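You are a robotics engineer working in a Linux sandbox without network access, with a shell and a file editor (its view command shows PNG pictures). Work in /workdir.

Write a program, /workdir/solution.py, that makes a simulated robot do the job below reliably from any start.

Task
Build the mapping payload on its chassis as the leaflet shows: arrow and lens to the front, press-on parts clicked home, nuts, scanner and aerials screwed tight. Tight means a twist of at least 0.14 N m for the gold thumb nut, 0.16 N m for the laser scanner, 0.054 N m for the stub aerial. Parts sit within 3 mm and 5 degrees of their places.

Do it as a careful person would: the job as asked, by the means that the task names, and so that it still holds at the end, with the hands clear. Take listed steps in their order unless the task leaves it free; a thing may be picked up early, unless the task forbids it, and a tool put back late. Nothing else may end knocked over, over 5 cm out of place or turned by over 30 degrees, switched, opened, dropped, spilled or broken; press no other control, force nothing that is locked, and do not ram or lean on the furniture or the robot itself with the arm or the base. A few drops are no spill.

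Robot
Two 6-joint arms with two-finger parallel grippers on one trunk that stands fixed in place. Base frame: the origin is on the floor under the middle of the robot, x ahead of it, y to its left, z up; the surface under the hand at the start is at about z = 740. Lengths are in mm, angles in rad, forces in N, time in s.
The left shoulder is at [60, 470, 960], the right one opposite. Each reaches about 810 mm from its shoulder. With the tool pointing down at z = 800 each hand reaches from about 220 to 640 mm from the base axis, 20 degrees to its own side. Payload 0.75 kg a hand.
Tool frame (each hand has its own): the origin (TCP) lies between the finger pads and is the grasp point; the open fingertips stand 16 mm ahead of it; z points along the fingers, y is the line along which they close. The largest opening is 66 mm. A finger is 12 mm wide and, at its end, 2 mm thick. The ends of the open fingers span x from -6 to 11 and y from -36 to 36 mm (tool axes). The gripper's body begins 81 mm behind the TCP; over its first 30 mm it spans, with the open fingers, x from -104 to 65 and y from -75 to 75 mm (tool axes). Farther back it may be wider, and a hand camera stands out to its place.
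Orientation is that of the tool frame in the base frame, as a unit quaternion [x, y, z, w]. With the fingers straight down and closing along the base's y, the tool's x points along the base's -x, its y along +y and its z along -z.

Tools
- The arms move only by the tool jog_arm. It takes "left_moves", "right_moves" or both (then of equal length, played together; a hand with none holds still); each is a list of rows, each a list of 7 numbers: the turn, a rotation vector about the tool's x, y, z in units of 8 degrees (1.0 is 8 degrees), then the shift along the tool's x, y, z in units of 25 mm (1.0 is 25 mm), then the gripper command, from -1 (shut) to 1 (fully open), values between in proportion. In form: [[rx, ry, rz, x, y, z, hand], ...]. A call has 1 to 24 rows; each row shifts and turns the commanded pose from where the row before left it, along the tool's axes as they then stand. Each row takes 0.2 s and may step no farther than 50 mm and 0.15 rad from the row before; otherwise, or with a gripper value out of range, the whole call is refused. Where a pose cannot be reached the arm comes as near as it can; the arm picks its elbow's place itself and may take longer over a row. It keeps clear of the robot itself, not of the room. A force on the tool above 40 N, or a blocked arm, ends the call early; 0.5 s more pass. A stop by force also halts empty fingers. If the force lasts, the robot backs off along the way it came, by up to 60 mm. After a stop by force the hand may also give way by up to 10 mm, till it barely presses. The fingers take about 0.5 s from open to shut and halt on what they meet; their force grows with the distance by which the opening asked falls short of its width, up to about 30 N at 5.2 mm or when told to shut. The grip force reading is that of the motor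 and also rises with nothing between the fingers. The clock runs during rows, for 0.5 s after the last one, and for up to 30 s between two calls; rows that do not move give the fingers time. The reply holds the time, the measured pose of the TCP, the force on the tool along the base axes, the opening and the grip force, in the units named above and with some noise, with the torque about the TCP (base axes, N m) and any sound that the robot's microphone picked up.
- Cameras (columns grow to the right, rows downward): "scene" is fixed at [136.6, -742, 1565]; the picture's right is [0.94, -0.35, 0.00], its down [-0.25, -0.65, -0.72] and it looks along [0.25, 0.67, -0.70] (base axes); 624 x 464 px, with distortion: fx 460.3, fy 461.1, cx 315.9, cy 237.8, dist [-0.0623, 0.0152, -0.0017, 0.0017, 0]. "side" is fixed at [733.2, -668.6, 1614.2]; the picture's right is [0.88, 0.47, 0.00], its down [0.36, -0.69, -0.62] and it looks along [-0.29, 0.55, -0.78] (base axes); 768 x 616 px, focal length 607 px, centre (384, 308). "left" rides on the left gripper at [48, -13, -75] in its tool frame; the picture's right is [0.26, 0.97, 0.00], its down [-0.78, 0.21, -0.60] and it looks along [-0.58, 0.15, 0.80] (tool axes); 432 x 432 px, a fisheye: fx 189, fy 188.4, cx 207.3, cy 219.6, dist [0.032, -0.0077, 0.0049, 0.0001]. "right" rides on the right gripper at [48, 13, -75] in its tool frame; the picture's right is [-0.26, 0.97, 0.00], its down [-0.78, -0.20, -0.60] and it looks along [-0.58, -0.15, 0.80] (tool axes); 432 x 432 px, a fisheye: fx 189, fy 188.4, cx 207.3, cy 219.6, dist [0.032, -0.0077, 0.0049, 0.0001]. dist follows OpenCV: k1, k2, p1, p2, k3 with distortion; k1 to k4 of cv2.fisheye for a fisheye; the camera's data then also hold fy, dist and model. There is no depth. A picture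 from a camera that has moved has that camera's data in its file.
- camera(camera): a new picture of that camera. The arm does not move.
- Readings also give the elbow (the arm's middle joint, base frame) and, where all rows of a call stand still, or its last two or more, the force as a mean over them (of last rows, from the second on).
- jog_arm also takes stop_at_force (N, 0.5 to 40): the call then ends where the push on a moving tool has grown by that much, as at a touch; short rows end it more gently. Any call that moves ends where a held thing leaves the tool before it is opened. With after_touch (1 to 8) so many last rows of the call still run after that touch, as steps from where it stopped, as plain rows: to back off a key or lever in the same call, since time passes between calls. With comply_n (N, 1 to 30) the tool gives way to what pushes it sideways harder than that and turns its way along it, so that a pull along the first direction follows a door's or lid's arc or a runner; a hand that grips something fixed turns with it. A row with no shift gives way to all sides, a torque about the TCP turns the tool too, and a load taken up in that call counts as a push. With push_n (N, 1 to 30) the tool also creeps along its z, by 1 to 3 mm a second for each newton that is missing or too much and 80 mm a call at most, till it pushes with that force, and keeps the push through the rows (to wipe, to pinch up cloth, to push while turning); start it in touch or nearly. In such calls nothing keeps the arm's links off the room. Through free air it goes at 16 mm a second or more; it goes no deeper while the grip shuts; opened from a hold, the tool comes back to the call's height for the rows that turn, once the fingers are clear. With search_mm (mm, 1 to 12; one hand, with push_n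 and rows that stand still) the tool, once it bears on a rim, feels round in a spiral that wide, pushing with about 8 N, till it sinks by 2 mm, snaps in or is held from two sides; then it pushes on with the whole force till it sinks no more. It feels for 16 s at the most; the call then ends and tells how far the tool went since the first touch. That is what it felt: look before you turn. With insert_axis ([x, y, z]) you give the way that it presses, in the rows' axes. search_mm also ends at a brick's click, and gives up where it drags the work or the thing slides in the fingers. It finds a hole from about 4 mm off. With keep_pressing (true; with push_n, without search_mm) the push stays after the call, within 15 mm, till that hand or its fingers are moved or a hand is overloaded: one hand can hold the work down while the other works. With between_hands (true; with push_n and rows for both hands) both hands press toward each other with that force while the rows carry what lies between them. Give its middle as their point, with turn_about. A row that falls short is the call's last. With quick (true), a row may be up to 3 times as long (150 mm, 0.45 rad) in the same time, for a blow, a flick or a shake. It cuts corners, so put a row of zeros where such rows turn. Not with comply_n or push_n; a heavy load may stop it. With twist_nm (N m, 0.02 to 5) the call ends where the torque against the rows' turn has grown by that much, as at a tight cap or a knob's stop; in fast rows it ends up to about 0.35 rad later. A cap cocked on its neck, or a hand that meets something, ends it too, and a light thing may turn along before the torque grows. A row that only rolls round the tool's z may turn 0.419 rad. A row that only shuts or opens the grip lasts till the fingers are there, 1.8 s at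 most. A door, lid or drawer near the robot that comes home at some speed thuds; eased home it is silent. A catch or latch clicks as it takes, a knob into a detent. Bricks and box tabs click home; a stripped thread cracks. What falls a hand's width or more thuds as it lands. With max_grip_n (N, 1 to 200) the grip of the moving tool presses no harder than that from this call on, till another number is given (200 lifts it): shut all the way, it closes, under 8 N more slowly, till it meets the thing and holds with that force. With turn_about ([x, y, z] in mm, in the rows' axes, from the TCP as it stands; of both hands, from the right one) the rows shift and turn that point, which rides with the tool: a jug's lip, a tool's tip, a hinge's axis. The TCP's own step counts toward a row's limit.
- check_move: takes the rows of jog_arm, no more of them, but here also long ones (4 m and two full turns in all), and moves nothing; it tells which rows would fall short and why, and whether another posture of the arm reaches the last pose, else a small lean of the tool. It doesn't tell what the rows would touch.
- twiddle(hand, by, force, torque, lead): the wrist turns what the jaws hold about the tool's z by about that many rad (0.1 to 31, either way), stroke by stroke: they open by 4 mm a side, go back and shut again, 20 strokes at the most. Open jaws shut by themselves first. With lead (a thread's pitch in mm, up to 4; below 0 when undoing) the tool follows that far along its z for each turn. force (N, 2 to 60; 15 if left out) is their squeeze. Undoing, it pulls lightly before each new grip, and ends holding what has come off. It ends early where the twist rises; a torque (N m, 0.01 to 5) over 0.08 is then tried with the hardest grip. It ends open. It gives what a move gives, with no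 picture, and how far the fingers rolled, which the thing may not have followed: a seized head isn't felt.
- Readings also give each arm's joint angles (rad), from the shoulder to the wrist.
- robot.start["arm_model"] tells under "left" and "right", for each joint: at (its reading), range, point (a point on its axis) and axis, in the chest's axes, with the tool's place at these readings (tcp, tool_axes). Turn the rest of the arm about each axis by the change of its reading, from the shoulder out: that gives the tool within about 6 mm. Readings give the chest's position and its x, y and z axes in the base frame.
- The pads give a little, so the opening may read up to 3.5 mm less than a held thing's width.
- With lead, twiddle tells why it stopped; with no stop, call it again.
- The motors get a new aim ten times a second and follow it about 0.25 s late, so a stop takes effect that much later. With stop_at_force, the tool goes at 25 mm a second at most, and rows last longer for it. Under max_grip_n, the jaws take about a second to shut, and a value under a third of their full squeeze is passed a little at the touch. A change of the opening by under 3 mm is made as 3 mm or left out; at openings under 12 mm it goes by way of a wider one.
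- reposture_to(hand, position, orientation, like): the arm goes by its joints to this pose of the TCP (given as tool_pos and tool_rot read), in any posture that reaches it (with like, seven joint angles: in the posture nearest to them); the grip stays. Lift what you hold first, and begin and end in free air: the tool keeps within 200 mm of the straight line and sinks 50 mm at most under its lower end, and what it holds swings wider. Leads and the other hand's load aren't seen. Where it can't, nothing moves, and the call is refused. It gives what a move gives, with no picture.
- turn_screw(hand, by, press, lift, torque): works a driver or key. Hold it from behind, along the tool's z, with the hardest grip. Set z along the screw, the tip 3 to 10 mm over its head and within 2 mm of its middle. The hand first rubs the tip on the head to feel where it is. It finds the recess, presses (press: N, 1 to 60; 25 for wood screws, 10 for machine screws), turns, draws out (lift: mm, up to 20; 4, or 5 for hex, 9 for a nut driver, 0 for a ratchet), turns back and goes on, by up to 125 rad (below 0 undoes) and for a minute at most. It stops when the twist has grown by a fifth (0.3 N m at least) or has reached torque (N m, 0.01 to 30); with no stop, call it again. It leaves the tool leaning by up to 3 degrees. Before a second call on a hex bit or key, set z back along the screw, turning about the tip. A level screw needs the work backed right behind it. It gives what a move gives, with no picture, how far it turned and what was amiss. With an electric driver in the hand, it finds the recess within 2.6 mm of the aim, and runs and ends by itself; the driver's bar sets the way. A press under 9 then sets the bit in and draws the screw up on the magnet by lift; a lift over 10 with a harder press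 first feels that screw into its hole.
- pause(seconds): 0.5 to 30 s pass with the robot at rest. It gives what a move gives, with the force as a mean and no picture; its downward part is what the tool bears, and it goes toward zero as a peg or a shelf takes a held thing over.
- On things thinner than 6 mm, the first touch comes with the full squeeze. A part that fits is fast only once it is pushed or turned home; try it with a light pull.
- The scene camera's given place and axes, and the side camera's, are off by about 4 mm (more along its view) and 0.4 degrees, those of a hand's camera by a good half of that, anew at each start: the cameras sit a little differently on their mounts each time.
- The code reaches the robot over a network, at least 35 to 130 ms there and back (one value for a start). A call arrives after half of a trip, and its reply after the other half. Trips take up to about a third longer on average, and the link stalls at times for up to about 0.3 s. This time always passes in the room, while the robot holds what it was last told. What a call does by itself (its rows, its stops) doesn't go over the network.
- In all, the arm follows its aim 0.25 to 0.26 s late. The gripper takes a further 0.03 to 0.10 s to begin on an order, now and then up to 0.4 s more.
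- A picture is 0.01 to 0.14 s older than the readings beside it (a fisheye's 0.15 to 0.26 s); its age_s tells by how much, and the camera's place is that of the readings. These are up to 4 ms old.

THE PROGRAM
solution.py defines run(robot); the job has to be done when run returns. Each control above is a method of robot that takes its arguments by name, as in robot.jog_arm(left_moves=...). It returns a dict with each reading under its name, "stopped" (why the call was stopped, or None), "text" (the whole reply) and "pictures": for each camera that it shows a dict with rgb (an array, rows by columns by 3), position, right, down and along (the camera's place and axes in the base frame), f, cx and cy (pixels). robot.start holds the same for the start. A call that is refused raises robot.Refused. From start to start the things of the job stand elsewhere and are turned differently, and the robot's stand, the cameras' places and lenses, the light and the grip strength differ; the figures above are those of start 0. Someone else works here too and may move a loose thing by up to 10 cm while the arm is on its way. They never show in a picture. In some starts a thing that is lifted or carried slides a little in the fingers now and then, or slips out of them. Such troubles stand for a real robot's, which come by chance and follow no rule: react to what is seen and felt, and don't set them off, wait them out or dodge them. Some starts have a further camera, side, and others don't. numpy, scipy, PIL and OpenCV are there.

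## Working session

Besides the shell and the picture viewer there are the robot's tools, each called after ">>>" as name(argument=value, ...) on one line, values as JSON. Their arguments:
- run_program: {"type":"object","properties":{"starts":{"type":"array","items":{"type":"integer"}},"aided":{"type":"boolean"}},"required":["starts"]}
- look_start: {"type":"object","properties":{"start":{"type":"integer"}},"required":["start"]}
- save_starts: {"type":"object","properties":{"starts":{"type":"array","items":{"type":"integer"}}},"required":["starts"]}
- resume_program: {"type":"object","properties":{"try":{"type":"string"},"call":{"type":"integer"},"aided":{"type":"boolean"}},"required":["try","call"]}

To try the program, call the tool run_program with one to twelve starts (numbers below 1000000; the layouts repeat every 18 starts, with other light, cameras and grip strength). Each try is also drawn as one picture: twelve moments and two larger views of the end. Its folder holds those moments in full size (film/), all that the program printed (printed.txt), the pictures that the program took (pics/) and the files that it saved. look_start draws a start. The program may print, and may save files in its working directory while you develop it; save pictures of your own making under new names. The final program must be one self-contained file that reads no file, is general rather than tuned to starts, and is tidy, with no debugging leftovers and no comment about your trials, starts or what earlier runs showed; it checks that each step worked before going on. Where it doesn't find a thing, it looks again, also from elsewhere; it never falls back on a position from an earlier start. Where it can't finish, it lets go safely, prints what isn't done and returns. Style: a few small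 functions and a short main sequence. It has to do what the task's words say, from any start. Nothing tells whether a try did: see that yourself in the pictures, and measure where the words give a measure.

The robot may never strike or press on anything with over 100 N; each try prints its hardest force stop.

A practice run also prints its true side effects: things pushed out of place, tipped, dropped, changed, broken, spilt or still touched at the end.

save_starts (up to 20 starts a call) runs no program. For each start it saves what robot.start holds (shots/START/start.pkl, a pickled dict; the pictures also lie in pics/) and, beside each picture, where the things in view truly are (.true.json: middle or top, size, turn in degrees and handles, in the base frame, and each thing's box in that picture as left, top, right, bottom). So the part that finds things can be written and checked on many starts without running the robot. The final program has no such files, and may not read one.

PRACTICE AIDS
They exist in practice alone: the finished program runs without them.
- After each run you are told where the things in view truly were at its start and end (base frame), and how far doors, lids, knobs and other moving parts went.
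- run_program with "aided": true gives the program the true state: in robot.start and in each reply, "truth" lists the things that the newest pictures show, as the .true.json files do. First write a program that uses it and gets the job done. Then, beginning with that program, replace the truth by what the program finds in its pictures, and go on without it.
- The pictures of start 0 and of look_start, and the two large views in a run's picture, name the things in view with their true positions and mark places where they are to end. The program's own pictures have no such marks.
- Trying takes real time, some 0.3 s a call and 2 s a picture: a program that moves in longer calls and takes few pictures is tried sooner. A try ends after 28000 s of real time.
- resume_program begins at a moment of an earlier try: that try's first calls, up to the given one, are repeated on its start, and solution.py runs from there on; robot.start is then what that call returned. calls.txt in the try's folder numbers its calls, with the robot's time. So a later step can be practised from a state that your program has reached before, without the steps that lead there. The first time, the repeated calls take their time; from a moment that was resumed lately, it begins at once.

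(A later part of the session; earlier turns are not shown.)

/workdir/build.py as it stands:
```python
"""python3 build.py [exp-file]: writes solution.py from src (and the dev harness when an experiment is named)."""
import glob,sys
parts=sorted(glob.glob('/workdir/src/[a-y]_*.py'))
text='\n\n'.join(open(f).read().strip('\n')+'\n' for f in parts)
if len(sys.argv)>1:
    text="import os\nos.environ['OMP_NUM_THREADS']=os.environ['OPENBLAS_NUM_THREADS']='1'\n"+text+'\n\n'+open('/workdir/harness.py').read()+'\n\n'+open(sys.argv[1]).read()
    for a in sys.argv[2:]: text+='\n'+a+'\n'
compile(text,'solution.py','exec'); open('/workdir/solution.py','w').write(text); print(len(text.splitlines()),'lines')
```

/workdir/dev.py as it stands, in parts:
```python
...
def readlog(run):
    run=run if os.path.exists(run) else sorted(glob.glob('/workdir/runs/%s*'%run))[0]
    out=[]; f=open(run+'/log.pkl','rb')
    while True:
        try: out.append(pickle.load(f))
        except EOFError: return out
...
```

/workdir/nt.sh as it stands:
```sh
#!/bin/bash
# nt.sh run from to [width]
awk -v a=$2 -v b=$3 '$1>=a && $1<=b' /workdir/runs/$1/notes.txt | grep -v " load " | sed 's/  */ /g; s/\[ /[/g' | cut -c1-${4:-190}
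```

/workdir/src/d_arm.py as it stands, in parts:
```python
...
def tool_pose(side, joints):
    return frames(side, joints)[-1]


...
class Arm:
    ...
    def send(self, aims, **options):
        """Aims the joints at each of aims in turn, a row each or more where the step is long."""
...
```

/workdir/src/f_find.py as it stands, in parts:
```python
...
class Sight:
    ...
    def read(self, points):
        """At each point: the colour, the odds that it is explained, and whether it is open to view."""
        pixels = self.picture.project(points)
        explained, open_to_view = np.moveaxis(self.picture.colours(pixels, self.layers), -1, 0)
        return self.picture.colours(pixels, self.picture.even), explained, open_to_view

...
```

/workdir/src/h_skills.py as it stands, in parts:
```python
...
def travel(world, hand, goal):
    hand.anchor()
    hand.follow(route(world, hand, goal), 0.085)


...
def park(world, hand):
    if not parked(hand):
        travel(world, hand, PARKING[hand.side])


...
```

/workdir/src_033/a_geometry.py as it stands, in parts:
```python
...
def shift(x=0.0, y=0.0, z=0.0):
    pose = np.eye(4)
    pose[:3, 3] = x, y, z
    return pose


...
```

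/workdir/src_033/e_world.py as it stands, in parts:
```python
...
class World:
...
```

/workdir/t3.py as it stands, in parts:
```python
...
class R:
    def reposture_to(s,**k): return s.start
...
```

```bash
cd /workdir && ./nt.sh 034_start70 975 990 200; echo; ./nt.sh 034_start70 1440 1490 200; echo; ./nt.sh 034_start70 1770 2050 200 | grep -v "stroke" | head -120
```

```text
976 1362s stroke 1.50 twist 0.03 0.00 [0.09 -0.89 -1.18 -0.07 0.1 0.69] [2.3 1.3 7.1] 17.80
979 1368s regrip [-0.38 1.46 -1.02]
980 1369s regrip [-2.39 -1.08 -4.95]
981 1370s regrip [1.8 1.62 13.1 ]
982 1372s regrip [1.86 0.49 3.44]
983 1373s SETBACK the fingers do not get round the nut

1440 2164s look 0.58 0.50 0.56 [-0.58 -0.05 5.91] TRUE [555 -50 863] d[-2 -5 0] yaw 175(169) tilt 0(0) foot 837
1441 2167s stroke 0.17 twist -0.07 -0.12 [0.01 -0.46 -0.38 0. 0.2 -0.4 ] [-6.7 -7.3 1.5] 54.50
1445 2172s look 0.57 0.52 0.54 [-0.15 -0.07 5.12] TRUE [555 -50 862] d[-1 -5 1] yaw 114(-130) tilt 0(0) foot 836
1445 2172s regrip [-1.73 1.38 2.98]
1446 2173s regrip [0.02 0. -3.2 ]
1447 2174s regrip [0.24 0.51 5.05]
1448 2176s regrip [-2.89 -1.72 -8.22]
1449 2177s SETBACK the fingers do not get round the scanner
1456 2188s inspect scanner 0.90 TRUE [555 -50 862] d[-2 -5 1] yaw 114(-132) tilt 0(0) foot 836
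1467 2200s at scanner right miss [0.46 0.61 7.68] q 0.59
1467 2200s SETBACK the fingers do not get round the scanner
1474 2210s inspect scanner 0.90 TRUE [555 -50 862] d[-2 -5 1] yaw 114(-134) tilt 0(0) foot 836
1485 2223s at scanner right miss [2.38 0.4 3.28] q 0.56
1485 2223s SETBACK the fingers do not get round the scanner

1775 2658s at aerial left miss [0.27 0.15 -0.67] q 0.64
1778 2662s held 0.63 [-0.02 -0.88 -1.26 1.34 0.21 0.41] gap 7.60 of 8.80
1782 2670s look 0.69 0.64 [-4.54 -0.07 37.24] TRUE [610 15 845] d[-1 -5 0] yaw -134(29) tilt 0(1) foot 806
1784 2671s look 0.69 0.62 [-5.24 0.1 17.13] TRUE [610 16 825] d[-2 -6 0] yaw -134(28) tilt 1(1) foot 785
1787 2675s land [1.79 -0.68] 1.15
1788 2676s sweep 0.44 (-1.7 -0.7 8.5) (-1.2 -0.3 5.1) False False
1790 2678s sink [-0.8 -0.24 4.76] [-14.61 14.88 10.42]
1791 2678s look 0.70 0.58 [-0.74 -0.24 4.49] TRUE [613 12 812] d[-1 -5 1] yaw -137(32) tilt 0(0) foot 773
1796 2687s look 0.69 0.61 [-0.26 -0. 4.14] TRUE [613 12 812] d[-1 -5 0] yaw 178(77) tilt 0(0) foot 773
1796 2687s regrip [-1.34 -0.81 -2.9 ]
1797 2688s regrip [1.33 -0.54 7.89]
1798 2689s regrip [-0.3 -3.04 -3.55]
1799 2691s regrip [-0.54 -1.4 -2.26]
1804 2701s regrip [0.75 0.11 2.91]
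1805 2702s regrip [0.23 -0.12 2.31]
1811 2712s look 0.69 0.62 [-0.36 -0.04 4.01] TRUE [613 12 812] d[-1 -5 0] yaw 81(174) tilt 0(0) foot 773
1811 2712s regrip [-0.86 -1.28 -1.3 ]
1812 2713s regrip [2.09 -0.67 4.03]
1813 2714s regrip [-0.27 0.24 -2.78]
1814 2716s regrip [0.77 -0.46 2.93]
1819 2726s regrip [0.6 1.11 -0.92]
1820 2727s regrip [0.28 -0.56 3.44]
1821 2728s regrip [-1.34 -0.22 -4.21]
1822 2729s regrip [-1.77 -0.84 -4.83]
1823 2730s SETBACK the fingers do not get round the aerial
1831 2740s inspect aerial 0.83 TRUE [613 12 812] d[-1 -5 0] yaw 36(-122) tilt 0(1) foot 773
1833 2746s SETBACK the left arm was held up
1841 2757s inspect aerial 0.82 TRUE [613 12 812] d[0 -6 -1] yaw 36(-122) tilt 0(1) foot 773
1843 2763s SETBACK the left arm was held up
1851 2773s inspect aerial 0.82 TRUE [613 12 812] d[-1 -5 0] yaw 36(-144) tilt 0(0) foot 773
1862 2787s at aerial left miss [0.15 -0.23 -0.79] q 0.64
1868 2796s look 0.69 0.63 [-0.24 -0. 3.56] TRUE [613 12 812] d[-1 -5 0] yaw -8(-97) tilt 0(0) foot 773
1868 2796s regrip [-2.41 0.05 -0.19]
1869 2798s regrip [-1.92 2.15 -4.11]
1870 2799s regrip [-2.77 1.55 -4.28]
1871 2800s regrip [-0.19 1.1 -4.29]
1872 2802s SETBACK the fingers do not get round the aerial
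1880 2811s inspect aerial 0.82 TRUE [613 12 812] d[-1 -5 0] yaw -8(-78) tilt 0(1) foot 773
1891 2826s at aerial left miss [-0.76 1.59 -5.99] q 0.65
1891 2826s SETBACK the fingers do not get round the aerial
1899 2837s inspect aerial 0.82 TRUE [613 12 812] d[0 -5 -1] yaw -8(-79) tilt 0(1) foot 773
1908 2849s at aerial left miss [-0.35 1.18 -0.61] q 0.67
1914 2856s look 0.66 0.67 [-0.18 0.01 3.48] TRUE [613 12 812] d[-1 -5 0] yaw -38(-82) tilt 0(0) foot 773
1914 2856s regrip [-0.42 -0.35 -1.19]
1919 2864s regrip [0.51 -1.69 0.66]
1920 2865s regrip [1.47 -0.89 5.17]
1921 2866s regrip [0.02 -0.34 3.14]
1922 2868s regrip [0.33 -0.88 1.72]
1928 2875s look 0.64 0.66 [-0.29 0.04 3.04] TRUE [613 12 812] d[-1 -5 -1] yaw -97(-23) tilt 0(0) foot 773
1928 2875s regrip [1.81 0.43 -0.12]
1929 2876s regrip [-0.75 -0.92 1.56]
1934 2884s regrip [-0.71 -0.45 2.02]
1935 2885s regrip [-0.34 -0.23 -1.02]
1941 2892s look 0.67 0.65 [-0.43 -0.01 3.31] TRUE [613 12 811] d[-1 -5 1] yaw -160(40) tilt 0(0) foot 772
1941 2892s regrip [0.25 -1.1 -0.13]
1946 2900s regrip [-0.43 0.61 -1.76]
1947 2901s regrip [1.15 -0.18 0.26]
1953 2909s look 0.67 0.66 [-0.48 0.03 2.96] TRUE [613 12 811] d[-1 -5 0] yaw 140(100) tilt 0(0) foot 772
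1953 2909s regrip [-0.35 -1.1 1.41]
1954 2910s regrip [-0.89 1.38 -2.78]
1955 2911s regrip [0.04 0.2 -1.15]
1960 2919s regrip [1.58 -0.41 1.19]
1961 2920s regrip [1.68 -2. 8.08]
1962 2921s regrip [1.32 -1.73 3.11]
1963 2922s regrip [-1.5 0.39 -4.36]
1964 2924s SETBACK the fingers do not get round the aerial
1975 2944s inspect aerial 0.71 TRUE [613 12 811] d[-44 -420 -24] yaw 111(156) tilt 0(0) foot 772
1975 2944s PLAN aerial 19.69 right False [0.08 0.02 -1. ] [-0.09 0. -1. ] [260. -60. 740.]
1986 2956s at aerial right miss [1.31 -1.2 1. ] q 0.58
1989 2959s held 0.53 [1.11 0.29 0.5 -0.68 0.34 0.29] gap 12.20 of 13.50
1996 2973s set down [0.49 -1.12 -0.75 -0.1 0.11 0.24]
2000 2977s lies 0.49 TRUE [613 12 811] d[-353 -73 -32] yaw 111(-22) tilt 0(0) foot 772
2000 2977s PLAN aerial 16.55 left True [-0.36 -0.61 -0.71] [0.68 -0.19 -0.7 ] [612.5 6.84 769.69]
2011 2997s at aerial left miss [0.33 -0.22 -0.32] q 0.64
2014 3000s held 0.61 [-0.4 -1.15 -0.93 0.94 0.12 -0.39] gap 7.60 of 8.80
2018 3009s look 0.74 0.67 [-3.19 -1.97 81.61] TRUE [613 12 811] d[1 -6 78] yaw 111(142) tilt 0(8) foot 772
2020 3014s look 0.00 0.68 [-1.93 -2.1 82.07] TRUE [613 12 811] d[2 -6 79] yaw 120(134) tilt 0(8) foot 772
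2022 3020s ** None stopped in row 6 (left hand): the force on the tool passed its limit at 40 N (the readings are from after the stop); the commanded pose is now the mea
2023 3022s land [15.52 3.51] 60.80
2026 3026s land [11.8 1.99] 60.46
2027 3028s SETBACK the left arm was held up
2035 3041s set down [-1.8 -4.29 -5.94 -0.3 0.34 -0.41]
2039 3045s lies 0.44 TRUE [613 12 811] d[-131 362 -53] yaw 118(115) tilt 0(72) foot 772
2046 3054s inspect aerial 0.86 TRUE [613 12 811] d[-132 363 -64] yaw 118(114) tilt 0(90) foot 772
2046 3054s PLAN aerial inf left True [-0.45 0.31 -0.84] [0.87 -0.01 -0.5 ] [612.55 6.84 769.68]
2046 3054s SETBACK there is no way to grip the aerial
2047 3058s CHECKPOINT end call 2047
```

```bash
cd /workdir && cat src/d_arm.py; cat jl.py; python3 jl.py 034_start70 975 984
```

```text
# ----------------------------------------------------------------------------
# The arms: six joints each, counted the same way on both sides
# ----------------------------------------------------------------------------

SHOULDER = {"left": np.array([60.0, 470.0, 960.0]), "right": np.array([60.0, -470.0, 960.0])}
UPPER_ARM, FOREARM, HAND = np.array([59.5, 0.0, 300.0]), 300.0, 199.8
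LINKS = [(0, 0, 0), (0, 0, 0), UPPER_ARM, (0, 0, FOREARM), (0, 0, 0), (0, 0, 0)]
AXES = "zyyzyz"
MASSES = [(1, 0.79, (20, 0, 206)), (2, 0.73, (0, 0, 187)), (5, 0.87, (-9, 0, 105))]
LOWEST = np.array([-2.0, -1.2, 0.42, -2.4, 0.2, -2.9])
HIGHEST = np.array([2.0, 1.17, 2.9, 2.4, 2.0, 2.9])
STIFFNESS = np.array([145.0, 160.0, 340.0, 55.0, 100.0, 10.0])


def frames(side, joints):
    """The frames of the six joints, then that of the tool."""
    out = [shift(*SHOULDER[side])]
    for link, axis, angle in zip(LINKS, AXES, np.degrees(joints)):
        out.append(out[-1] @ shift(*link) @ turn(axis, angle))
    return out[1:] + [out[-1] @ shift(z=HAND)]


def tool_pose(side, joints):
    return frames(side, joints)[-1]


def jacobian(side, joints, point):
    """The shift of a point on the tool, and its turn, for each joint's turn."""
    chain = frames(side, joints)
    axes = np.array([frame[:3, "xyz".index(axis)] for frame, axis in zip(chain, AXES)])
    return np.c_[np.cross(axes, point - np.array(chain)[:6, :3, 3]), axes].T


def weight_torques(side, joints):
    chain = frames(side, joints)
    return sum(-9.81e-3 * mass * jacobian(side, joints, carry(chain[link], centre))[2] * (np.arange(6) <= link)
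               for link, mass, centre in MASSES)


def solve(side, poses):
    """The joints, elbow up, for any number of tool poses; the arm is straight where it falls short."""
    x, y, z = np.moveaxis(poses[..., :3, 3] - HAND * poses[..., :3, 2] - SHOULDER[side], -1, 0)
    upper, crook = norm(UPPER_ARM), np.arctan2(UPPER_ARM[0], UPPER_ARM[2])
    bend = np.arccos(np.clip((x * x + y * y + z * z - upper ** 2 - FOREARM ** 2) / (2 * upper * FOREARM), -1, 1))
    waist = np.arctan2(y, x)
    rise = np.arctan2(np.hypot(x, y), z) - np.arctan2(FOREARM * np.sin(bend), upper + FOREARM * np.cos(bend))
    forearm = Rotation.from_euler("ZY", np.stack([waist, rise + bend], -1).reshape(-1, 2)).as_matrix()
    wrist = forearm.reshape(*x.shape, 3, 3).swapaxes(-1, -2) @ poses[..., :3, :3]
    return np.stack([waist, rise - crook, bend + crook, np.arctan2(wrist[..., 1, 2], wrist[..., 0, 2]),
                     np.arccos(np.clip(wrist[..., 2, 2], -1, 1)), np.arctan2(wrist[..., 2, 1], -wrist[..., 2, 0])], -1)


def leeway(joints):
    """How far the joints are from the nearest limit."""
    return np.minimum(joints - LOWEST, HIGHEST - joints).min(-1)


def eased(count):
    """Fractions of a way, step by step, that gather speed at first and lose it at the end."""
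    speeds = np.minimum(np.sin(np.pi * (np.arange(count) + 0.5) / count) * max(1, count / 10), 1)
    return np.cumsum(speeds) / speeds.sum()


class Setback(Exception):
    """A step did not go as meant; the part has to be found and tried anew."""


class Arm:
    """An arm as its motors read it. Its soft joints trail their aim; the lag is learnt and aimed off."""

    def __init__(self, robot, side):
        self.robot, self.side, self.clicks, self.opening = robot, side, 0, 66.0
        self.signs = np.array([1, 1, 1, 1, 1, 1] if side == "right" else [-1, 1, 1, -1, 1, -1])
        self.read(robot.start)
        self.lag = np.c_[[0, 2, 0, 0, 0, 0], [2.8, 9, 6.5, 5, 4, 6]] / 1000
        self.lag_doubt = np.tile(np.diag([0.003, 0.002]) ** 2, (6, 1, 1))
        self.aim = self.joints.copy()
        self.anchor()

    def read(self, reply):
        steps = np.delete(reply[f"{self.side}_joint angles"], 2) * self.signs
        tool = tool_pose(self.side, steps)
        slope = jacobian(self.side, steps, tool[:3, 3])[:3]
        miss = np.array(reply[f"{self.side}_tool_pos"]) - tool[:3, 3]
        self.joints = steps + slope.T @ np.linalg.solve(slope @ slope.T + 150 ** 2 * np.eye(3), miss)
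        self.gap, self.stopped = reply[f"{self.side}_finger_gap"], reply.get("stopped")
        self.force = np.array(reply.get(f"{self.side}_mean force", reply[f"{self.side}_force"]))
        self.torque = np.array(reply[f"{self.side}_ft_torque"])
        self.listen(reply)

    def listen(self, reply):
        """Counts the parts that snap home, less those that pop out."""
        heard = str(reply.get("heard"))
        self.clicks += heard.count("snap") - heard.count("pop")

    def anchor(self):
        """Tells the arm outright to stay where it is; the rows only change its aim by steps, whose errors add up."""
        self.goal, self.way = self.joints.copy(), np.zeros(6)
        aim = self.aimed(self.joints, self.way)
        pose = tool_pose(self.side, aim)
        with contextlib.suppress(self.robot.Refused):
            self.read(self.robot.reposture_to(
                hand=self.side, position=pose[:3, 3].tolist(), orientation=Rotation.from_matrix(pose[:3, :3]).as_quat().tolist(),
                like=np.insert(aim * self.signs, 2, 0).tolist()))
            self.aim = aim

    def send(self, aims, **options):
        """Aims the joints at each of aims in turn, a row each or more where the step is long."""
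        rows, pose = [], tool_pose(self.side, self.aim)
        for aim in aims:
            whole = difference(pose, tool_pose(self.side, aim))
            count = int(max(norm(whole[:3]) / 45, norm(whole[3:]) / 0.142, np.abs(aim - self.aim).max() / 0.2)) + 1
            for joints in np.linspace(self.aim, aim, count + 1)[1:]:
                onward = tool_pose(self.side, joints)
                step = difference(np.eye(4), inverse(pose) @ onward)
                step /= max(1, norm(step[:3]) / 49.9, norm(step[3:]) / 0.1499)
                rows.append([*(step[3:] / np.radians(8)).tolist(), *(step[:3] / 25).tolist(), float(self.opening / 33 - 1)])
                pose = pose @ motion(step)
            self.aim = np.array(aim)
        for first in range(0, len(rows), 24):
            self.read(self.robot.jog_arm(**{f"{self.side}_moves": rows[first:first + 24]}, **options))
            if self.stopped:
                self.aim, self.goal = self.joints.copy(), self.joints.copy()
                break

    def sag(self, joints, way):
        """The part of the lag that grows with the weight on each joint."""
        give = weight_torques(self.side, joints) / STIFFNESS
        return 0.47 * give - way * np.abs(give) * [0, 0.2, 0, 0, 0, 0]

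    def aimed(self, joints, way):
        """The aim that brings the joints to rest there, each coming the given way."""
        return joints - self.sag(joints, way) - self.lag[:, 0] + self.lag[:, 1] * way

    def lead(self, points, rest=0, push=None):
        """Leads the joints on through points, a row each. Without a push, which bends them, the way must be free."""
        start, aims = self.joints, []
        for before, point in zip([self.goal, *points], points):
            self.way = np.where(np.abs(point - before) > 1e-4, np.sign(point - before), self.way)
            aims.append(self.aimed(point, self.way) + (0 if push is None else push))
        self.goal = points[-1]
        self.send(aims + aims[-1:] * rest)
        if push is None and (self.stopped or np.abs(self.aim - self.joints).max() > 0.1):
            raise Setback(f"the {self.side} arm was held up")
        if push is None:
            self.learn(start)

    def follow(self, path, pace, rest=1, push=None):
        """Leads the joints along a path, easing in and out."""
        self.goal, path = self.joints, np.array([self.joints, *path])
        lengths = np.r_[0, np.cumsum(np.abs(np.diff(path, axis=0) * [1.5, 1.5, 1.2, 0.7, 0.8, 0.6]).max(1) + 1e-9)]
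        marks = lengths[-1] * eased(int(lengths[-1] / pace) + 2)
        self.lead(np.stack([np.interp(marks, lengths, column) for column in path.T], 1), rest, push)

    def learn(self, start):
        """Updates each joint's middle lag and its friction from where it came to rest."""
        misses = self.joints - self.aim - self.sag(self.joints, self.way)
        for j, way in enumerate(self.way):
            doubt, slope = self.lag_doubt[j], np.array([1, -way])
            doubt += np.diag([0.004, 0.0015]) ** 2 * min(1.5 * np.abs(self.joints - start).max() + 0.04, 1.0)
            if abs(self.joints[j] - start[j]) > 0.001:
                gain = doubt @ slope / (slope @ doubt @ slope + 0.002 ** 2)
                self.lag[j] += gain * np.clip(misses[j] - self.lag[j] @ slope, -0.015, 0.015)
                doubt -= np.outer(gain, slope @ doubt)

    def grip(self, opening, **options):
        self.opening = float(np.clip(opening, 0, 66))
        self.send([self.aim] * 2, **options)
from dev import *
log=readlog(sys.argv[1]); a,b=int(sys.argv[2]),int(sys.argv[3]); np.set_printoptions(precision=3)
for r in log:
    if a<=r['n']<=b and r['what']=='jog_arm':
        side=[k for k in r['args'] if k.endswith('moves')][0].split('_')[0]; rp=r['reply']
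        sg=np.array([1]*6 if side=='right' else [-1,1,1,-1,1,-1]); j=np.delete(rp[side+'_joint angles'],2)*sg
        print(r['n'],'%.1f'%rp['clock'],len(r['args'][side+'_moves']),'j',j,'j-aim',np.int32((j-r['aims'][side])*1e3),'pos',np.array(rp[side+'_tool_pos']).round(1),'F',np.int32(rp[side+'_force']),'gap',rp[side+'_finger_gap'],rp.get('heard') or '')
975 1357.9 2 j [ 0.565  1.038  0.548  0.22   1.429 -1.016] j-aim [ 0 40 24 -4 -8  3] pos [ 555.  -105.   863.1] F [19 11  0] gap 17.8 
976 1361.7 16 j [ 0.649  0.979  0.667 -0.051  1.33   0.653] j-aim [-5  0 14  1 -6 -9] pos [ 555.3 -106.5  858.6] F [2 1 7] gap 17.8 
978 1363.7 2 j [ 0.648  0.979  0.66  -0.047  1.339  0.648] j-aim [-1 26  2  1  6  0] pos [ 555.2 -106.4  860.4] F [-9 -7 -2] gap 27.7 
979 1367.7 16 j [ 0.567  1.065  0.51   0.22   1.449 -1.018] j-aim [ 2 17 -1 -5  4  2] pos [ 555.4 -102.5  859.4] F [-6 -3  1] gap 27.7 
980 1369.0 3 j [ 0.565  1.059  0.531  0.222  1.443 -1.021] j-aim [ 2 52 15  0 -2 -2] pos [ 553.5 -105.   855.4] F [ 6  3 -3] gap 27.7 
981 1370.2 3 j [ 0.565  1.047  0.496  0.222  1.461 -1.018] j-aim [ -3  42 -23   2  20  -4] pos [ 557.3 -102.6  873.6] F [-10  -6  -3] gap 27.7 
982 1371.8 4 j [ 0.565  1.056  0.51   0.216  1.447 -1.019] j-aim [-3 13  0 -3  4 -6] pos [ 557.5 -103.5  863.8] F [-9 -4  0] gap 27.7 
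983 1372.9 3 j [ 0.565  1.058  0.527  0.222  1.44  -1.019] j-aim [-3 15 10 -2  0 -6] pos [ 554.5 -104.2  857.3] F [-13  -8  -1] gap 27.7 
984 1377.1 18 j [ 0.565  1.075  0.243  0.222  1.689 -0.981] j-aim [ -2  14  33  -4 -15  -8] pos [ 550.1 -106.7  931.9] F [1 0 0] gap 27.7 
```

```bash
cd /workdir; cat > jl2.py <<'E'
from dev import *
log=readlog(sys.argv[1]); a,b=int(sys.argv[2]),int(sys.argv[3]); np.set_printoptions(precision=3)
for r in log:
    if a<=r['n']<=b and r['what'] in('jog_arm','reposture_to'):
        side=r['args'].get('hand') or [k for k in r['args'] if k.endswith('moves')][0].split('_')[0]; rp=r['reply']
        sg=np.array([1]*6 if side=='right' else [-1,1,1,-1,1,-1]); j=np.delete(rp[side+'_joint angles'],2)*sg
        aim=r['aims'][side] if r['what']=='jog_arm' else np.delete(r['args']['like'],2)*sg
        print(r['n'],'%.1f'%rp['clock'],len(r['args'].get(side+'_moves',[])),'aim',aim[[1,2,4]],'j',j[[1,2,4]],'j-aim',np.int32((j-aim)*1e3),'pos',np.array(rp[side+'_tool_pos']).round(1),'-aim',(rp[side+'_tool_pos']-tool_pose(side,aim)[:3,3]).round(0),'F',np.int32(rp[side+'_force']))
E
python3 jl2.py 034_start70 955 984;  python3 jl2.py 034_start70 1438 1468
```

```text
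955 1319.2 2 aim [0.947 0.67  1.317] j [0.984 0.668 1.323] j-aim [ 0 36 -2  0  6 -1] pos [ 556.2 -106.7  855.1] -aim [ -3.  -3. -22.] F [10  6  0]
956 1323.0 16 aim [1.054 0.496 1.454] j [1.072 0.489 1.463] j-aim [ 2 17 -6 -3  9  4] pos [ 556.1 -103.1  860.4] -aim [-2. -0. -9.] F [-11  -6   0]
957 1324.2 2 aim [1.054 0.496 1.454] j [1.073 0.487 1.463] j-aim [ 2 18 -8 -3  9  4] pos [ 556.2 -103.   860.3] -aim [-2. -0. -9.] F [2 1 5]
958 1328.0 16 aim [0.988 0.652 1.332] j [0.986 0.658 1.328] j-aim [-3 -1  5  5 -3 -8] pos [ 557.4 -106.9  856.6] -aim [ 1. -2. -1.] F [-12  -9   3]
959 1328.8 0 aim [0.946 0.668 1.318] j [0.988 0.656 1.33 ] j-aim [  0  41 -11   0  12   4] pos [ 557.6 -106.8  856.8] -aim [ -3.  -2. -22.] F [11  9  4]
960 1330.0 2 aim [0.946 0.668 1.318] j [0.988 0.66  1.328] j-aim [ 0 41 -7  1 10 -4] pos [ 557.  -106.7  856.1] -aim [ -3.  -2. -23.] F [8 6 1]
961 1333.7 16 aim [1.051 0.505 1.449] j [1.063 0.506 1.454] j-aim [ 2 12  0 -7  5  5] pos [ 556.2 -104.8  860.6] -aim [-2. -1. -8.] F [-15  -9   0]
963 1335.1 2 aim [1.051 0.505 1.449] j [1.065 0.501 1.456] j-aim [ 2 14 -4 -5  7  4] pos [ 556.2 -104.6  860.5] -aim [-2. -1. -8.] F [3 2 7]
964 1338.8 16 aim [0.986 0.657 1.333] j [0.976 0.679 1.318] j-aim [ -2 -10  22   1 -14  -5] pos [ 555.9 -106.8  856.9] -aim [ 1. -2. -1.] F [-11  -8   5]
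965 1339.7 0 aim [0.939 0.683 1.308] j [0.977 0.675 1.319] j-aim [ 0 37 -8 -2 10  0] pos [ 556.  -106.7  857.1] -aim [ -3.  -3. -21.] F [13 10  6]
966 1340.8 2 aim [0.939 0.683 1.308] j [0.977 0.681 1.316] j-aim [ 0 37 -2 -2  7  0] pos [ 555.8 -106.6  856.2] -aim [ -3.  -3. -22.] F [10  7  1]
967 1344.6 16 aim [1.047 0.513 1.442] j [1.047 0.541 1.429] j-aim [  3   0  28  -5 -13   1] pos [ 555.5 -104.   859.6] -aim [-3. -1. -9.] F [-15  -9   0]
968 1345.8 2 aim [1.047 0.513 1.442] j [1.049 0.538 1.429] j-aim [  1   1  25  -5 -13   1] pos [ 555.9 -104.   859.6] -aim [-2. -1. -9.] F [5 2 6]
969 1349.6 16 aim [0.993 0.648 1.336] j [0.988 0.66  1.33 ] j-aim [-3 -4 11  1 -6 -6] pos [ 556.6 -106.7  855.7] -aim [ 1. -2. -0.] F [3 2 9]
970 1350.4 0 aim [0.96  0.653 1.332] j [0.991 0.651 1.337] j-aim [ 0 30 -2  1  5  0] pos [ 556.4 -106.7  856. ] -aim [ -3.  -2. -19.] F [-8 -6 -3]
971 1351.6 2 aim [0.96  0.653 1.332] j [0.991 0.649 1.34 ] j-aim [ 0 30 -4  1  8 -1] pos [ 556.2 -107.   856.2] -aim [ -3.  -3. -18.] F [3 2 0]
972 1355.3 16 aim [1.058 0.501 1.454] j [1.07  0.508 1.456] j-aim [ 1 11  7 -6  1  3] pos [ 555.2 -105.2  856.1] -aim [ -2.  -1. -10.] F [-15  -8   0]
974 1356.7 3 aim [0.997 0.523 1.438] j [1.04  0.548 1.433] j-aim [ 0 42 24 -6 -4  5] pos [ 554.3 -105.1  861.6] -aim [ -6.  -4. -35.] F [-1 -1 -3]
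975 1357.9 2 aim [0.997 0.523 1.438] j [1.038 0.548 1.429] j-aim [ 0 40 24 -4 -8  3] pos [ 555.  -105.   863.1] -aim [ -5.  -4. -33.] F [19 11  0]
976 1361.7 16 aim [0.98  0.653 1.336] j [0.979 0.667 1.33 ] j-aim [-5  0 14  1 -6 -9] pos [ 555.3 -106.5  858.6] -aim [ 0. -3. -4.] F [2 1 7]
977 1362.5 0 aim [0.952 0.657 1.332] j [0.979 0.656 1.342] j-aim [ 0 26 -1  3  9 -2] pos [ 554.8 -105.9  861.3] -aim [ -3.  -2. -17.] F [-12  -9   0]
978 1363.7 2 aim [0.952 0.657 1.332] j [0.979 0.66  1.339] j-aim [-1 26  2  1  6  0] pos [ 555.2 -106.4  860.4] -aim [ -3.  -3. -18.] F [-9 -7 -2]
979 1367.7 16 aim [1.048 0.512 1.445] j [1.065 0.51  1.449] j-aim [ 2 17 -1 -5  4  2] pos [ 555.4 -102.5  859.4] -aim [ -2.   0. -10.] F [-6 -3  1]
980 1369.0 3 aim [1.007 0.516 1.445] j [1.059 0.531 1.443] j-aim [ 2 52 15  0 -2 -2] pos [ 553.5 -105.   855.4] -aim [ -7.  -2. -37.] F [ 6  3 -3]
981 1370.2 3 aim [1.005 0.52  1.441] j [1.047 0.496 1.461] j-aim [ -3  42 -23   2  20  -4] pos [ 557.3 -102.6  873.6] -aim [ -2.  -2. -19.] F [-10  -6  -3]
982 1371.8 4 aim [1.043 0.51  1.442] j [1.056 0.51  1.447] j-aim [-3 13  0 -3  4 -6] pos [ 557.5 -103.5  863.8] -aim [-0. -2. -8.] F [-9 -4  0]
983 1372.9 3 aim [1.043 0.516 1.441] j [1.058 0.527 1.44 ] j-aim [-3 15 10 -2  0 -6] pos [ 554.5 -104.2  857.3] -aim [ -2.  -3. -13.] F [-13  -8  -1]
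984 1377.1 18 aim [1.06  0.209 1.704] j [1.075 0.243 1.689] j-aim [ -2  14  33  -4 -15  -8] pos [ 550.1 -106.7  931.9] -aim [  0.  -2. -20.] F [1 0 0]
1438 2162.2 4 aim [0.869 0.708 1.136] j [0.927 0.698 1.159] j-aim [  0  58 -10 -10  23  16] pos [556.5 -52.2 900.7] -aim [ -4.  -3. -36.] F [15  9  0]
1439 2163.6 4 aim [0.881 0.711 1.138] j [0.915 0.726 1.136] j-aim [ 0 34 14  1 -1  4] pos [556.5 -52.4 900.9] -aim [ -3.  -2. -27.] F [-4 -2 -5]
1441 2167.1 12 aim [0.882 0.78  1.078] j [0.88  0.791 1.07 ] j-aim [-3 -1 10  8 -8  0] pos [552.8 -51.9 894. ] -aim [-0. -2. -3.] F [-6 -7  1]
1442 2167.9 0 aim [0.848 0.776 1.075] j [0.88  0.787 1.082] j-aim [-1 31 10  0  7  1] pos [552.3 -52.3 895.7] -aim [ -3.  -4. -25.] F [-13 -12 -10]
1443 2169.0 2 aim [0.848 0.776 1.075] j [0.88  0.785 1.077] j-aim [-1 31  8  1  2 -1] pos [552.7 -51.  896. ] -aim [ -3.  -3. -24.] F [6 6 0]
1444 2172.0 12 aim [0.924 0.673 1.174] j [0.932 0.682 1.175] j-aim [ 2  8  9 -8  1  8] pos [555.2 -50.6 901.9] -aim [-2. -1. -9.] F [-14  -9  -1]
1446 2173.3 3 aim [0.926 0.683 1.158] j [0.937 0.698 1.157] j-aim [ 1 10 15 -2 -1  0] pos [556.8 -52.2 895.5] -aim [ -3.  -1. -12.] F [6 3 3]
1447 2174.5 3 aim [0.878 0.676 1.168] j [0.934 0.674 1.178] j-aim [ 0 56 -2 -3  9  2] pos [556.7 -51.6 903.7] -aim [ -2.  -3. -36.] F [-1  0 -4]
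1448 2175.7 3 aim [0.926 0.678 1.164] j [0.935 0.712 1.157] j-aim [ 1  8 33 -3 -7 -2] pos [554.  -53.7 890.4] -aim [ -5.  -3. -18.] F [-9 -7 -2]
1449 2177.2 4 aim [0.879 0.681 1.163] j [0.927 0.696 1.161] j-aim [ 0 48 14  0 -1 -4] pos [557.  -52.5 901. ] -aim [ -4.  -2. -37.] F [-1  0 -5]
1450 2180.2 12 aim [0.944 0.458 1.354] j [0.958 0.459 1.358] j-aim [ 0 13  0  0  3  0] pos [557. -52. 954.] -aim [ -1.  -0. -10.] F [1 0 0]
1451 2180.9 0 aim [0.929 0.443 1.36 ] j [0.96  0.447 1.368] j-aim [ 0 31  3 -3  8  0] pos [556.9 -52.2 957.9] -aim [ -1.  -1. -21.] F [-1 -1 -1]
1452 2184.5 15 aim [0.846 0.575 1.323] j [0.902 0.571 1.332] j-aim [-1 56 -3  4  9 -7] pos [551.  -63.7 941.3] -aim [ -0.  -1. -35.] F [10  8  0]
1454 2185.4 0 aim [0.871 0.562 1.325] j [0.902 0.571 1.328] j-aim [ 0 30  8  3  2 -5] pos [551.4 -63.3 941.5] -aim [ -1.  -2. -23.] F [4 4 1]
1455 2188.4 12 aim [0.784 0.722 1.17 ] j [0.834 0.728 1.173] j-aim [ 2 49  5 -3  2  3] pos [562.8 -68.8 944. ] -aim [ -2.  -0. -35.] F [18 12  1]
1457 2191.1 0 aim [0.806 0.724 1.168] j [0.833 0.733 1.166] j-aim [ 0 26  9 -1 -2 -2] pos [563.3 -68.9 943.6] -aim [ -1.  -2. -21.] F [5 3 0]
1458 2192.4 4 aim [0.83  0.783 1.093] j [0.838 0.792 1.096] j-aim [ 0  7  9 -4  2 -4] pos [557.5 -54.8 931.5] -aim [-2. -2. -8.] F [2 1 4]
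1460 2194.1 5 aim [0.837 0.837 1.032] j [0.846 0.841 1.033] j-aim [-4  8  4  0  1 -5] pos [558.3 -53.7 911.7] -aim [ 0. -3. -8.] F [-1 -2  2]
1462 2195.6 4 aim [0.843 0.867 0.999] j [0.855 0.857 1.011] j-aim [-2 12 -9 -2 12 -3] pos [558.5 -53.4 902.2] -aim [ 0. -2. -5.] F [0 1 3]
1463 2196.6 2 aim [0.793 0.858 1.013] j [0.841 0.873 1.012] j-aim [-2 48 14 -4  0 -2] pos [556.6 -55.9 905. ] -aim [ -2.  -4. -37.] F [ 6  3 -3]
1464 2197.7 3 aim [0.841 0.867 0.995] j [0.841 0.888 0.988] j-aim [ 0  0 20 -4 -6  3] pos [556.8 -54.6 900.6] -aim [-2. -3. -8.] F [0 0 1]
1465 2198.9 3 aim [0.835 0.851 1.023] j [0.841 0.866 1.025] j-aim [ 3  5 14 -3  2  2] pos [555.1 -54.6 907.1] -aim [-4. -1. -9.] F [-13  -7   0]
1466 2200.1 3 aim [0.841 0.86  1.   ] j [0.843 0.866 1.009] j-aim [ 1  1  5 -4  8 -1] pos [557.7 -53.7 907.2] -aim [-3. -1. -4.] F [2 0 3]
1468 2202.4 8 aim [0.781 0.72  1.146] j [0.822 0.754 1.133] j-aim [ -1  41  33   0 -12  -2] pos [556.7 -53.9 951.8] -aim [ -2.  -2. -39.] F [-1  0 -3]
```

```bash
cd /workdir && cat > e11.py <<'E'
def experiment(rb):
    w=World(rb); rb.world=w; h=w.hands[1]; park(w,w.hands[0])
    q=np.array([0.70,0.90,0.60,0.1,1.25,0.3]); T=tool_pose('right',q); travel(w,h,shift(z=20)@T)
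    def rep(aim):
        pose=tool_pose('right',aim)
        h.read(rb.reposture_to(hand='right',position=pose[:3,3].tolist(),orientation=Rotation.from_matrix(pose[:3,:3]).as_quat().tolist(),like=np.insert(aim*h.signs,2,0).tolist())); h.aim=aim.copy()
    def show(tag,out): print(tag,' '.join('%d/%d/%d'%tuple(1e3*o[[1,2,4]]) for o in out))
    base=h.aim.copy(); up=base-[0,0.04,0,0,0,0]
    for tag,mv in (('jog1',lambda a:h.send([a])),('jog3',lambda a:h.send(np.linspace(h.aim,a,4)[1:])),('jog1+3',lambda a:h.send([a]*4)),('rep',rep)):
        rep(base); out=[]; t=rb.clock
        for k in range(10):
            a=(up,base)[k%2]; mv(a); out.append(h.joints-a)
        show(tag+' %.1fs'%((rb.clock-t)/10),out)
    rep(base); out=[]
    for k in range(10):
        a=base+[0,0,0.006,0,0,0]*np.array((1,0)[k%2]); h.send(np.linspace(h.aim,a,4)[1:]); out.append(h.joints-a)
    show('tiny',out)
    rep(base); out=[]
    for k in range(10):
        a=base+[0,0,0,0,0,0.5]*np.array((1,0)[k%2]); h.send(np.linspace(h.aim,a,6)[1:]); out.append(h.joints-a)
    show('roll',out)
    rep(base); out=[]
    for k in range(10):
        a=base+[0.04,0,0,0,0,0]*np.array((1,0)[k%2]); h.send(np.linspace(h.aim,a,4)[1:]); out.append(h.joints-a)
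    show('waist',out)
E
python3 build.py e11.py
```

```text
2387 lines
```

>>> run_program(starts=[70,67], aided=true)

```text
start 70: the program ran to its end; ended at 97 s after 83 calls; force stops 0; side effects: none; picture: runs/035_start70/film.png
truly, at the start (base frame, mm): sensor deck middle [731.0, 248.0, 777.0], turned -10.0 degrees; red heat sink middle [412.0, 366.0, 749.0], turned 50.0 degrees; orange motion sensor middle [522.0, 331.0, 750.0], turned 124.0 degrees; blue bridge middle [683.0, -146.0, 767.0], turned -48.0 degrees; blue damper middle [439.0, 225.0, 748.0], turned 5.0 degrees; blue damper middle [463.0, 71.0, 748.0], turned -76.0 degrees; blue damper middle [588.0, 131.0, 748.0], turned -137.0 degrees; blue damper middle [615.0, 410.0, 748.0], turned 115.0 degrees; computer board middle [383.0, 80.0, 748.0], turned 167.0 degrees; small fan middle [522.0, 421.0, 746.0], turned -117.0 degrees; white camera middle [725.0, -330.0, 751.0], turned -89.0 degrees; gold thumb nut middle [533.0, -318.0, 746.0], turned -80.0 degrees; gold thumb nut middle [534.0, -395.0, 746.0], turned -112.0 degrees; laser scanner middle [402.0, -397.0, 766.0], turned 28.0 degrees; red data drive middle [642.0, -264.0, 746.0], turned -130.0 degrees; stub aerial middle [572.0, -351.0, 787.0], turned -90.0 degrees
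truly, at the end (base frame, mm): sensor deck middle [731.0, 248.0, 777.0], turned -10.0 degrees; red heat sink middle [412.0, 366.0, 749.0], turned 50.0 degrees; orange motion sensor middle [522.0, 331.0, 750.0], turned 124.0 degrees; blue bridge middle [683.0, -146.0, 767.0], turned -48.0 degrees; blue damper middle [439.0, 225.0, 748.0], turned 5.0 degrees; blue damper middle [463.0, 71.0, 748.0], turned -76.0 degrees; blue damper middle [588.0, 131.0, 748.0], turned -137.0 degrees; blue damper middle [615.0, 410.0, 748.0], turned 115.0 degrees; computer board middle [383.0, 80.0, 748.0], turned 167.0 degrees; small fan middle [522.0, 421.0, 746.0], turned -117.0 degrees; white camera middle [725.0, -330.0, 751.0], turned -89.0 degrees; gold thumb nut middle [533.0, -318.0, 746.0], turned -80.0 degrees; gold thumb nut middle [534.0, -395.0, 746.0], turned -112.0 degrees; laser scanner middle [402.0, -397.0, 766.0], turned 28.0 degrees; red data drive middle [642.0, -264.0, 746.0], turned -130.0 degrees; stub aerial middle [572.0, -351.0, 787.0], turned -90.0 degrees
jog1 0.8s 55/1/8 6/21/-6 44/20/-4 5/34/-13 43/5/0 18/-14/12 60/-31/20 25/-3/1 61/-20/17 27/4/3
jog3 1.2s 61/-7/12 30/39/-18 43/29/-11 6/11/-2 48/18/-8 5/25/-9 35/40/-16 3/24/-9 43/-7/10 5/17/-8
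jog1+3 1.4s 44/6/5 8/6/0 49/-3/9 14/39/-12 33/47/-12 2/17/0 42/-6/7 14/-10/11 52/8/1 23/-19/16
rep 0.8s 62/-14/15 20/10/-4 57/6/1 19/13/-5 53/-2/7 16/14/-3 56/-2/7 14/-7/12 55/9/0 18/11/-4
tiny 17/12/0 16/0/6 19/15/-5 16/24/-5 15/0/5 24/-22/21 28/-24/18 33/-36/28 43/-8/10 39/-4/11
roll 32/20/-2 31/8/0 29/-2/7 31/-2/3 33/7/0 30/0/2 27/-10/12 32/16/-5 29/-9/11 33/5/0
waist 33/14/-4 31/17/-5 29/4/1 30/1/2 32/34/-11 28/-5/10 29/0/5 29/-7/8 28/1/5 31/15/0

start 67: the program ran to its end; ended at 98 s after 83 calls; force stops 0; side effects: none; picture: runs/035_start67/film.png
truly, at the start (base frame, mm): sensor deck middle [550.0, 235.0, 783.0], turned -90.0 degrees; red heat sink middle [338.0, -56.0, 749.0], turned 63.0 degrees; orange motion sensor middle [445.0, 420.0, 750.0], turned -5.0 degrees; blue bridge middle [567.0, -165.0, 767.0], turned -82.0 degrees; blue damper middle [324.0, 86.0, 748.0], turned -132.0 degrees; blue damper middle [366.0, 208.0, 748.0], turned 82.0 degrees; blue damper middle [399.0, 131.0, 748.0], turned -154.0 degrees; blue damper middle [405.0, 242.0, 748.0], turned 54.0 degrees; computer board middle [375.0, 358.0, 748.0], turned 178.0 degrees; small fan middle [268.0, 323.0, 746.0], turned -15.0 degrees; white camera middle [354.0, -249.0, 751.0], turned -6.0 degrees; gold thumb nut middle [445.0, -278.0, 746.0], turned -61.0 degrees; gold thumb nut middle [318.0, -296.0, 746.0], turned -119.0 degrees; laser scanner middle [283.0, -470.0, 766.0], turned 91.0 degrees; red data drive middle [469.0, -587.0, 746.0], turned -63.0 degrees; stub aerial middle [472.0, -351.0, 787.0], turned -90.0 degrees
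truly, at the end (base frame, mm): sensor deck middle [550.0, 235.0, 783.0], turned -90.0 degrees; red heat sink middle [338.0, -56.0, 749.0], turned 63.0 degrees; orange motion sensor middle [445.0, 420.0, 750.0], turned -5.0 degrees; blue bridge middle [567.0, -165.0, 767.0], turned -82.0 degrees; blue damper middle [324.0, 86.0, 748.0], turned -132.0 degrees; blue damper middle [366.0, 208.0, 748.0], turned 82.0 degrees; blue damper middle [399.0, 131.0, 748.0], turned -154.0 degrees; blue damper middle [405.0, 242.0, 748.0], turned 54.0 degrees; computer board middle [375.0, 358.0, 748.0], turned 178.0 degrees; small fan middle [268.0, 323.0, 746.0], turned -15.0 degrees; white camera middle [354.0, -249.0, 751.0], turned -6.0 degrees; gold thumb nut middle [445.0, -278.0, 746.0], turned -61.0 degrees; gold thumb nut middle [318.0, -296.0, 746.0], turned -119.0 degrees; laser scanner middle [283.0, -470.0, 766.0], turned 91.0 degrees; red data drive middle [469.0, -587.0, 746.0], turned -63.0 degrees; stub aerial middle [472.0, -351.0, 787.0], turned -90.0 degrees
jog1 0.8s 57/10/1 17/13/-1 57/0/5 14/8/-1 53/2/4 13/21/-4 51/3/4 13/20/-5 51/-5/7 13/11/-3
jog3 1.2s 52/0/8 14/18/-2 51/-7/12 10/9/0 52/14/0 12/29/-12 48/-21/19 10/11/-1 49/17/-3 7/23/-9
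jog1+3 1.4s 52/8/0 21/-16/15 60/-7/7 20/-2/4 59/-4/7 16/0/0 50/-38/26 22/-14/10 60/-6/6 20/3/0
rep 0.8s 57/11/0 15/0/4 53/9/0 12/24/-8 49/3/3 10/8/1 50/12/-2 8/15/-4 44/1/5 10/-2/8
tiny 12/7/-1 19/-11/13 25/9/0 20/-10/14 25/7/0 23/-21/19 30/-1/4 28/-2/8 32/12/-1 27/-2/10
roll 28/-1/5 30/13/-3 29/10/1 29/23/-7 25/-15/14 29/18/-3 28/12/0 27/-2/10 28/2/4 28/-14/15
waist 30/4/3 26/-5/10 31/11/-3 26/2/4 30/6/0 27/0/7 30/13/-3 27/-5/8 28/10/-2 23/-15/16
```

```bash
cd /workdir && cat > e11.py <<'E'
def experiment(rb):
    w=World(rb); rb.world=w; h=w.hands[1]; park(w,w.hands[0])
    q=np.array([0.70,0.95,0.50,0.1,1.25,0.3]); T=tool_pose('right',q); travel(w,h,shift(z=20)@T)
    def rep(aim):
        pose=tool_pose('right',aim)
        h.read(rb.reposture_to(hand='right',position=pose[:3,3].tolist(),orientation=Rotation.from_matrix(pose[:3,:3]).as_quat().tolist(),like=np.insert(aim*h.signs,2,0).tolist())); h.aim=aim.copy()
    def show(tag,out): print(tag,' '.join('%d'%(1e3*o[2]) for o in out))
    base=h.aim.copy(); E=np.eye(6); print(base)
    def series(tag,step,mv,n=14):
        rep(base); out=[]
        for k in range(n):
            a=base+step*(1,0)[k%2]; mv(a); out.append(h.joints-a)
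        show(tag,out)
    series('rep same',0*E[0],rep)
    series('rep tiny',2e-4*E[0],rep)
    series('rep elbow',0.03*E[2],rep)
    series('rep waist',0.03*E[0],rep)
    series('jog same',0*E[0],lambda a:h.send([a]))
    series('jog 0.01mm',2e-5*E[0],lambda a:h.send([a]))
    series('jog 0.3mm',5e-4*E[0],lambda a:h.send([a]))
    series('jog 2mm',3e-3*E[0],lambda a:h.send([a]))
    series('jog 20mm',0.03*E[0],lambda a:h.send([a]))
    series('jog 20mm+tiny',0.03*E[0],lambda a:h.send([a+1e-4*E[0]*k for k in (3,2,1,0)]))
    series('jog 20mm+zeros',0.03*E[0],lambda a:h.send([a]*4))
    series('jog elbow',0.03*E[2],lambda a:h.send([a]))
E
python3 build.py e11.py
```

```text
2387 lines
```

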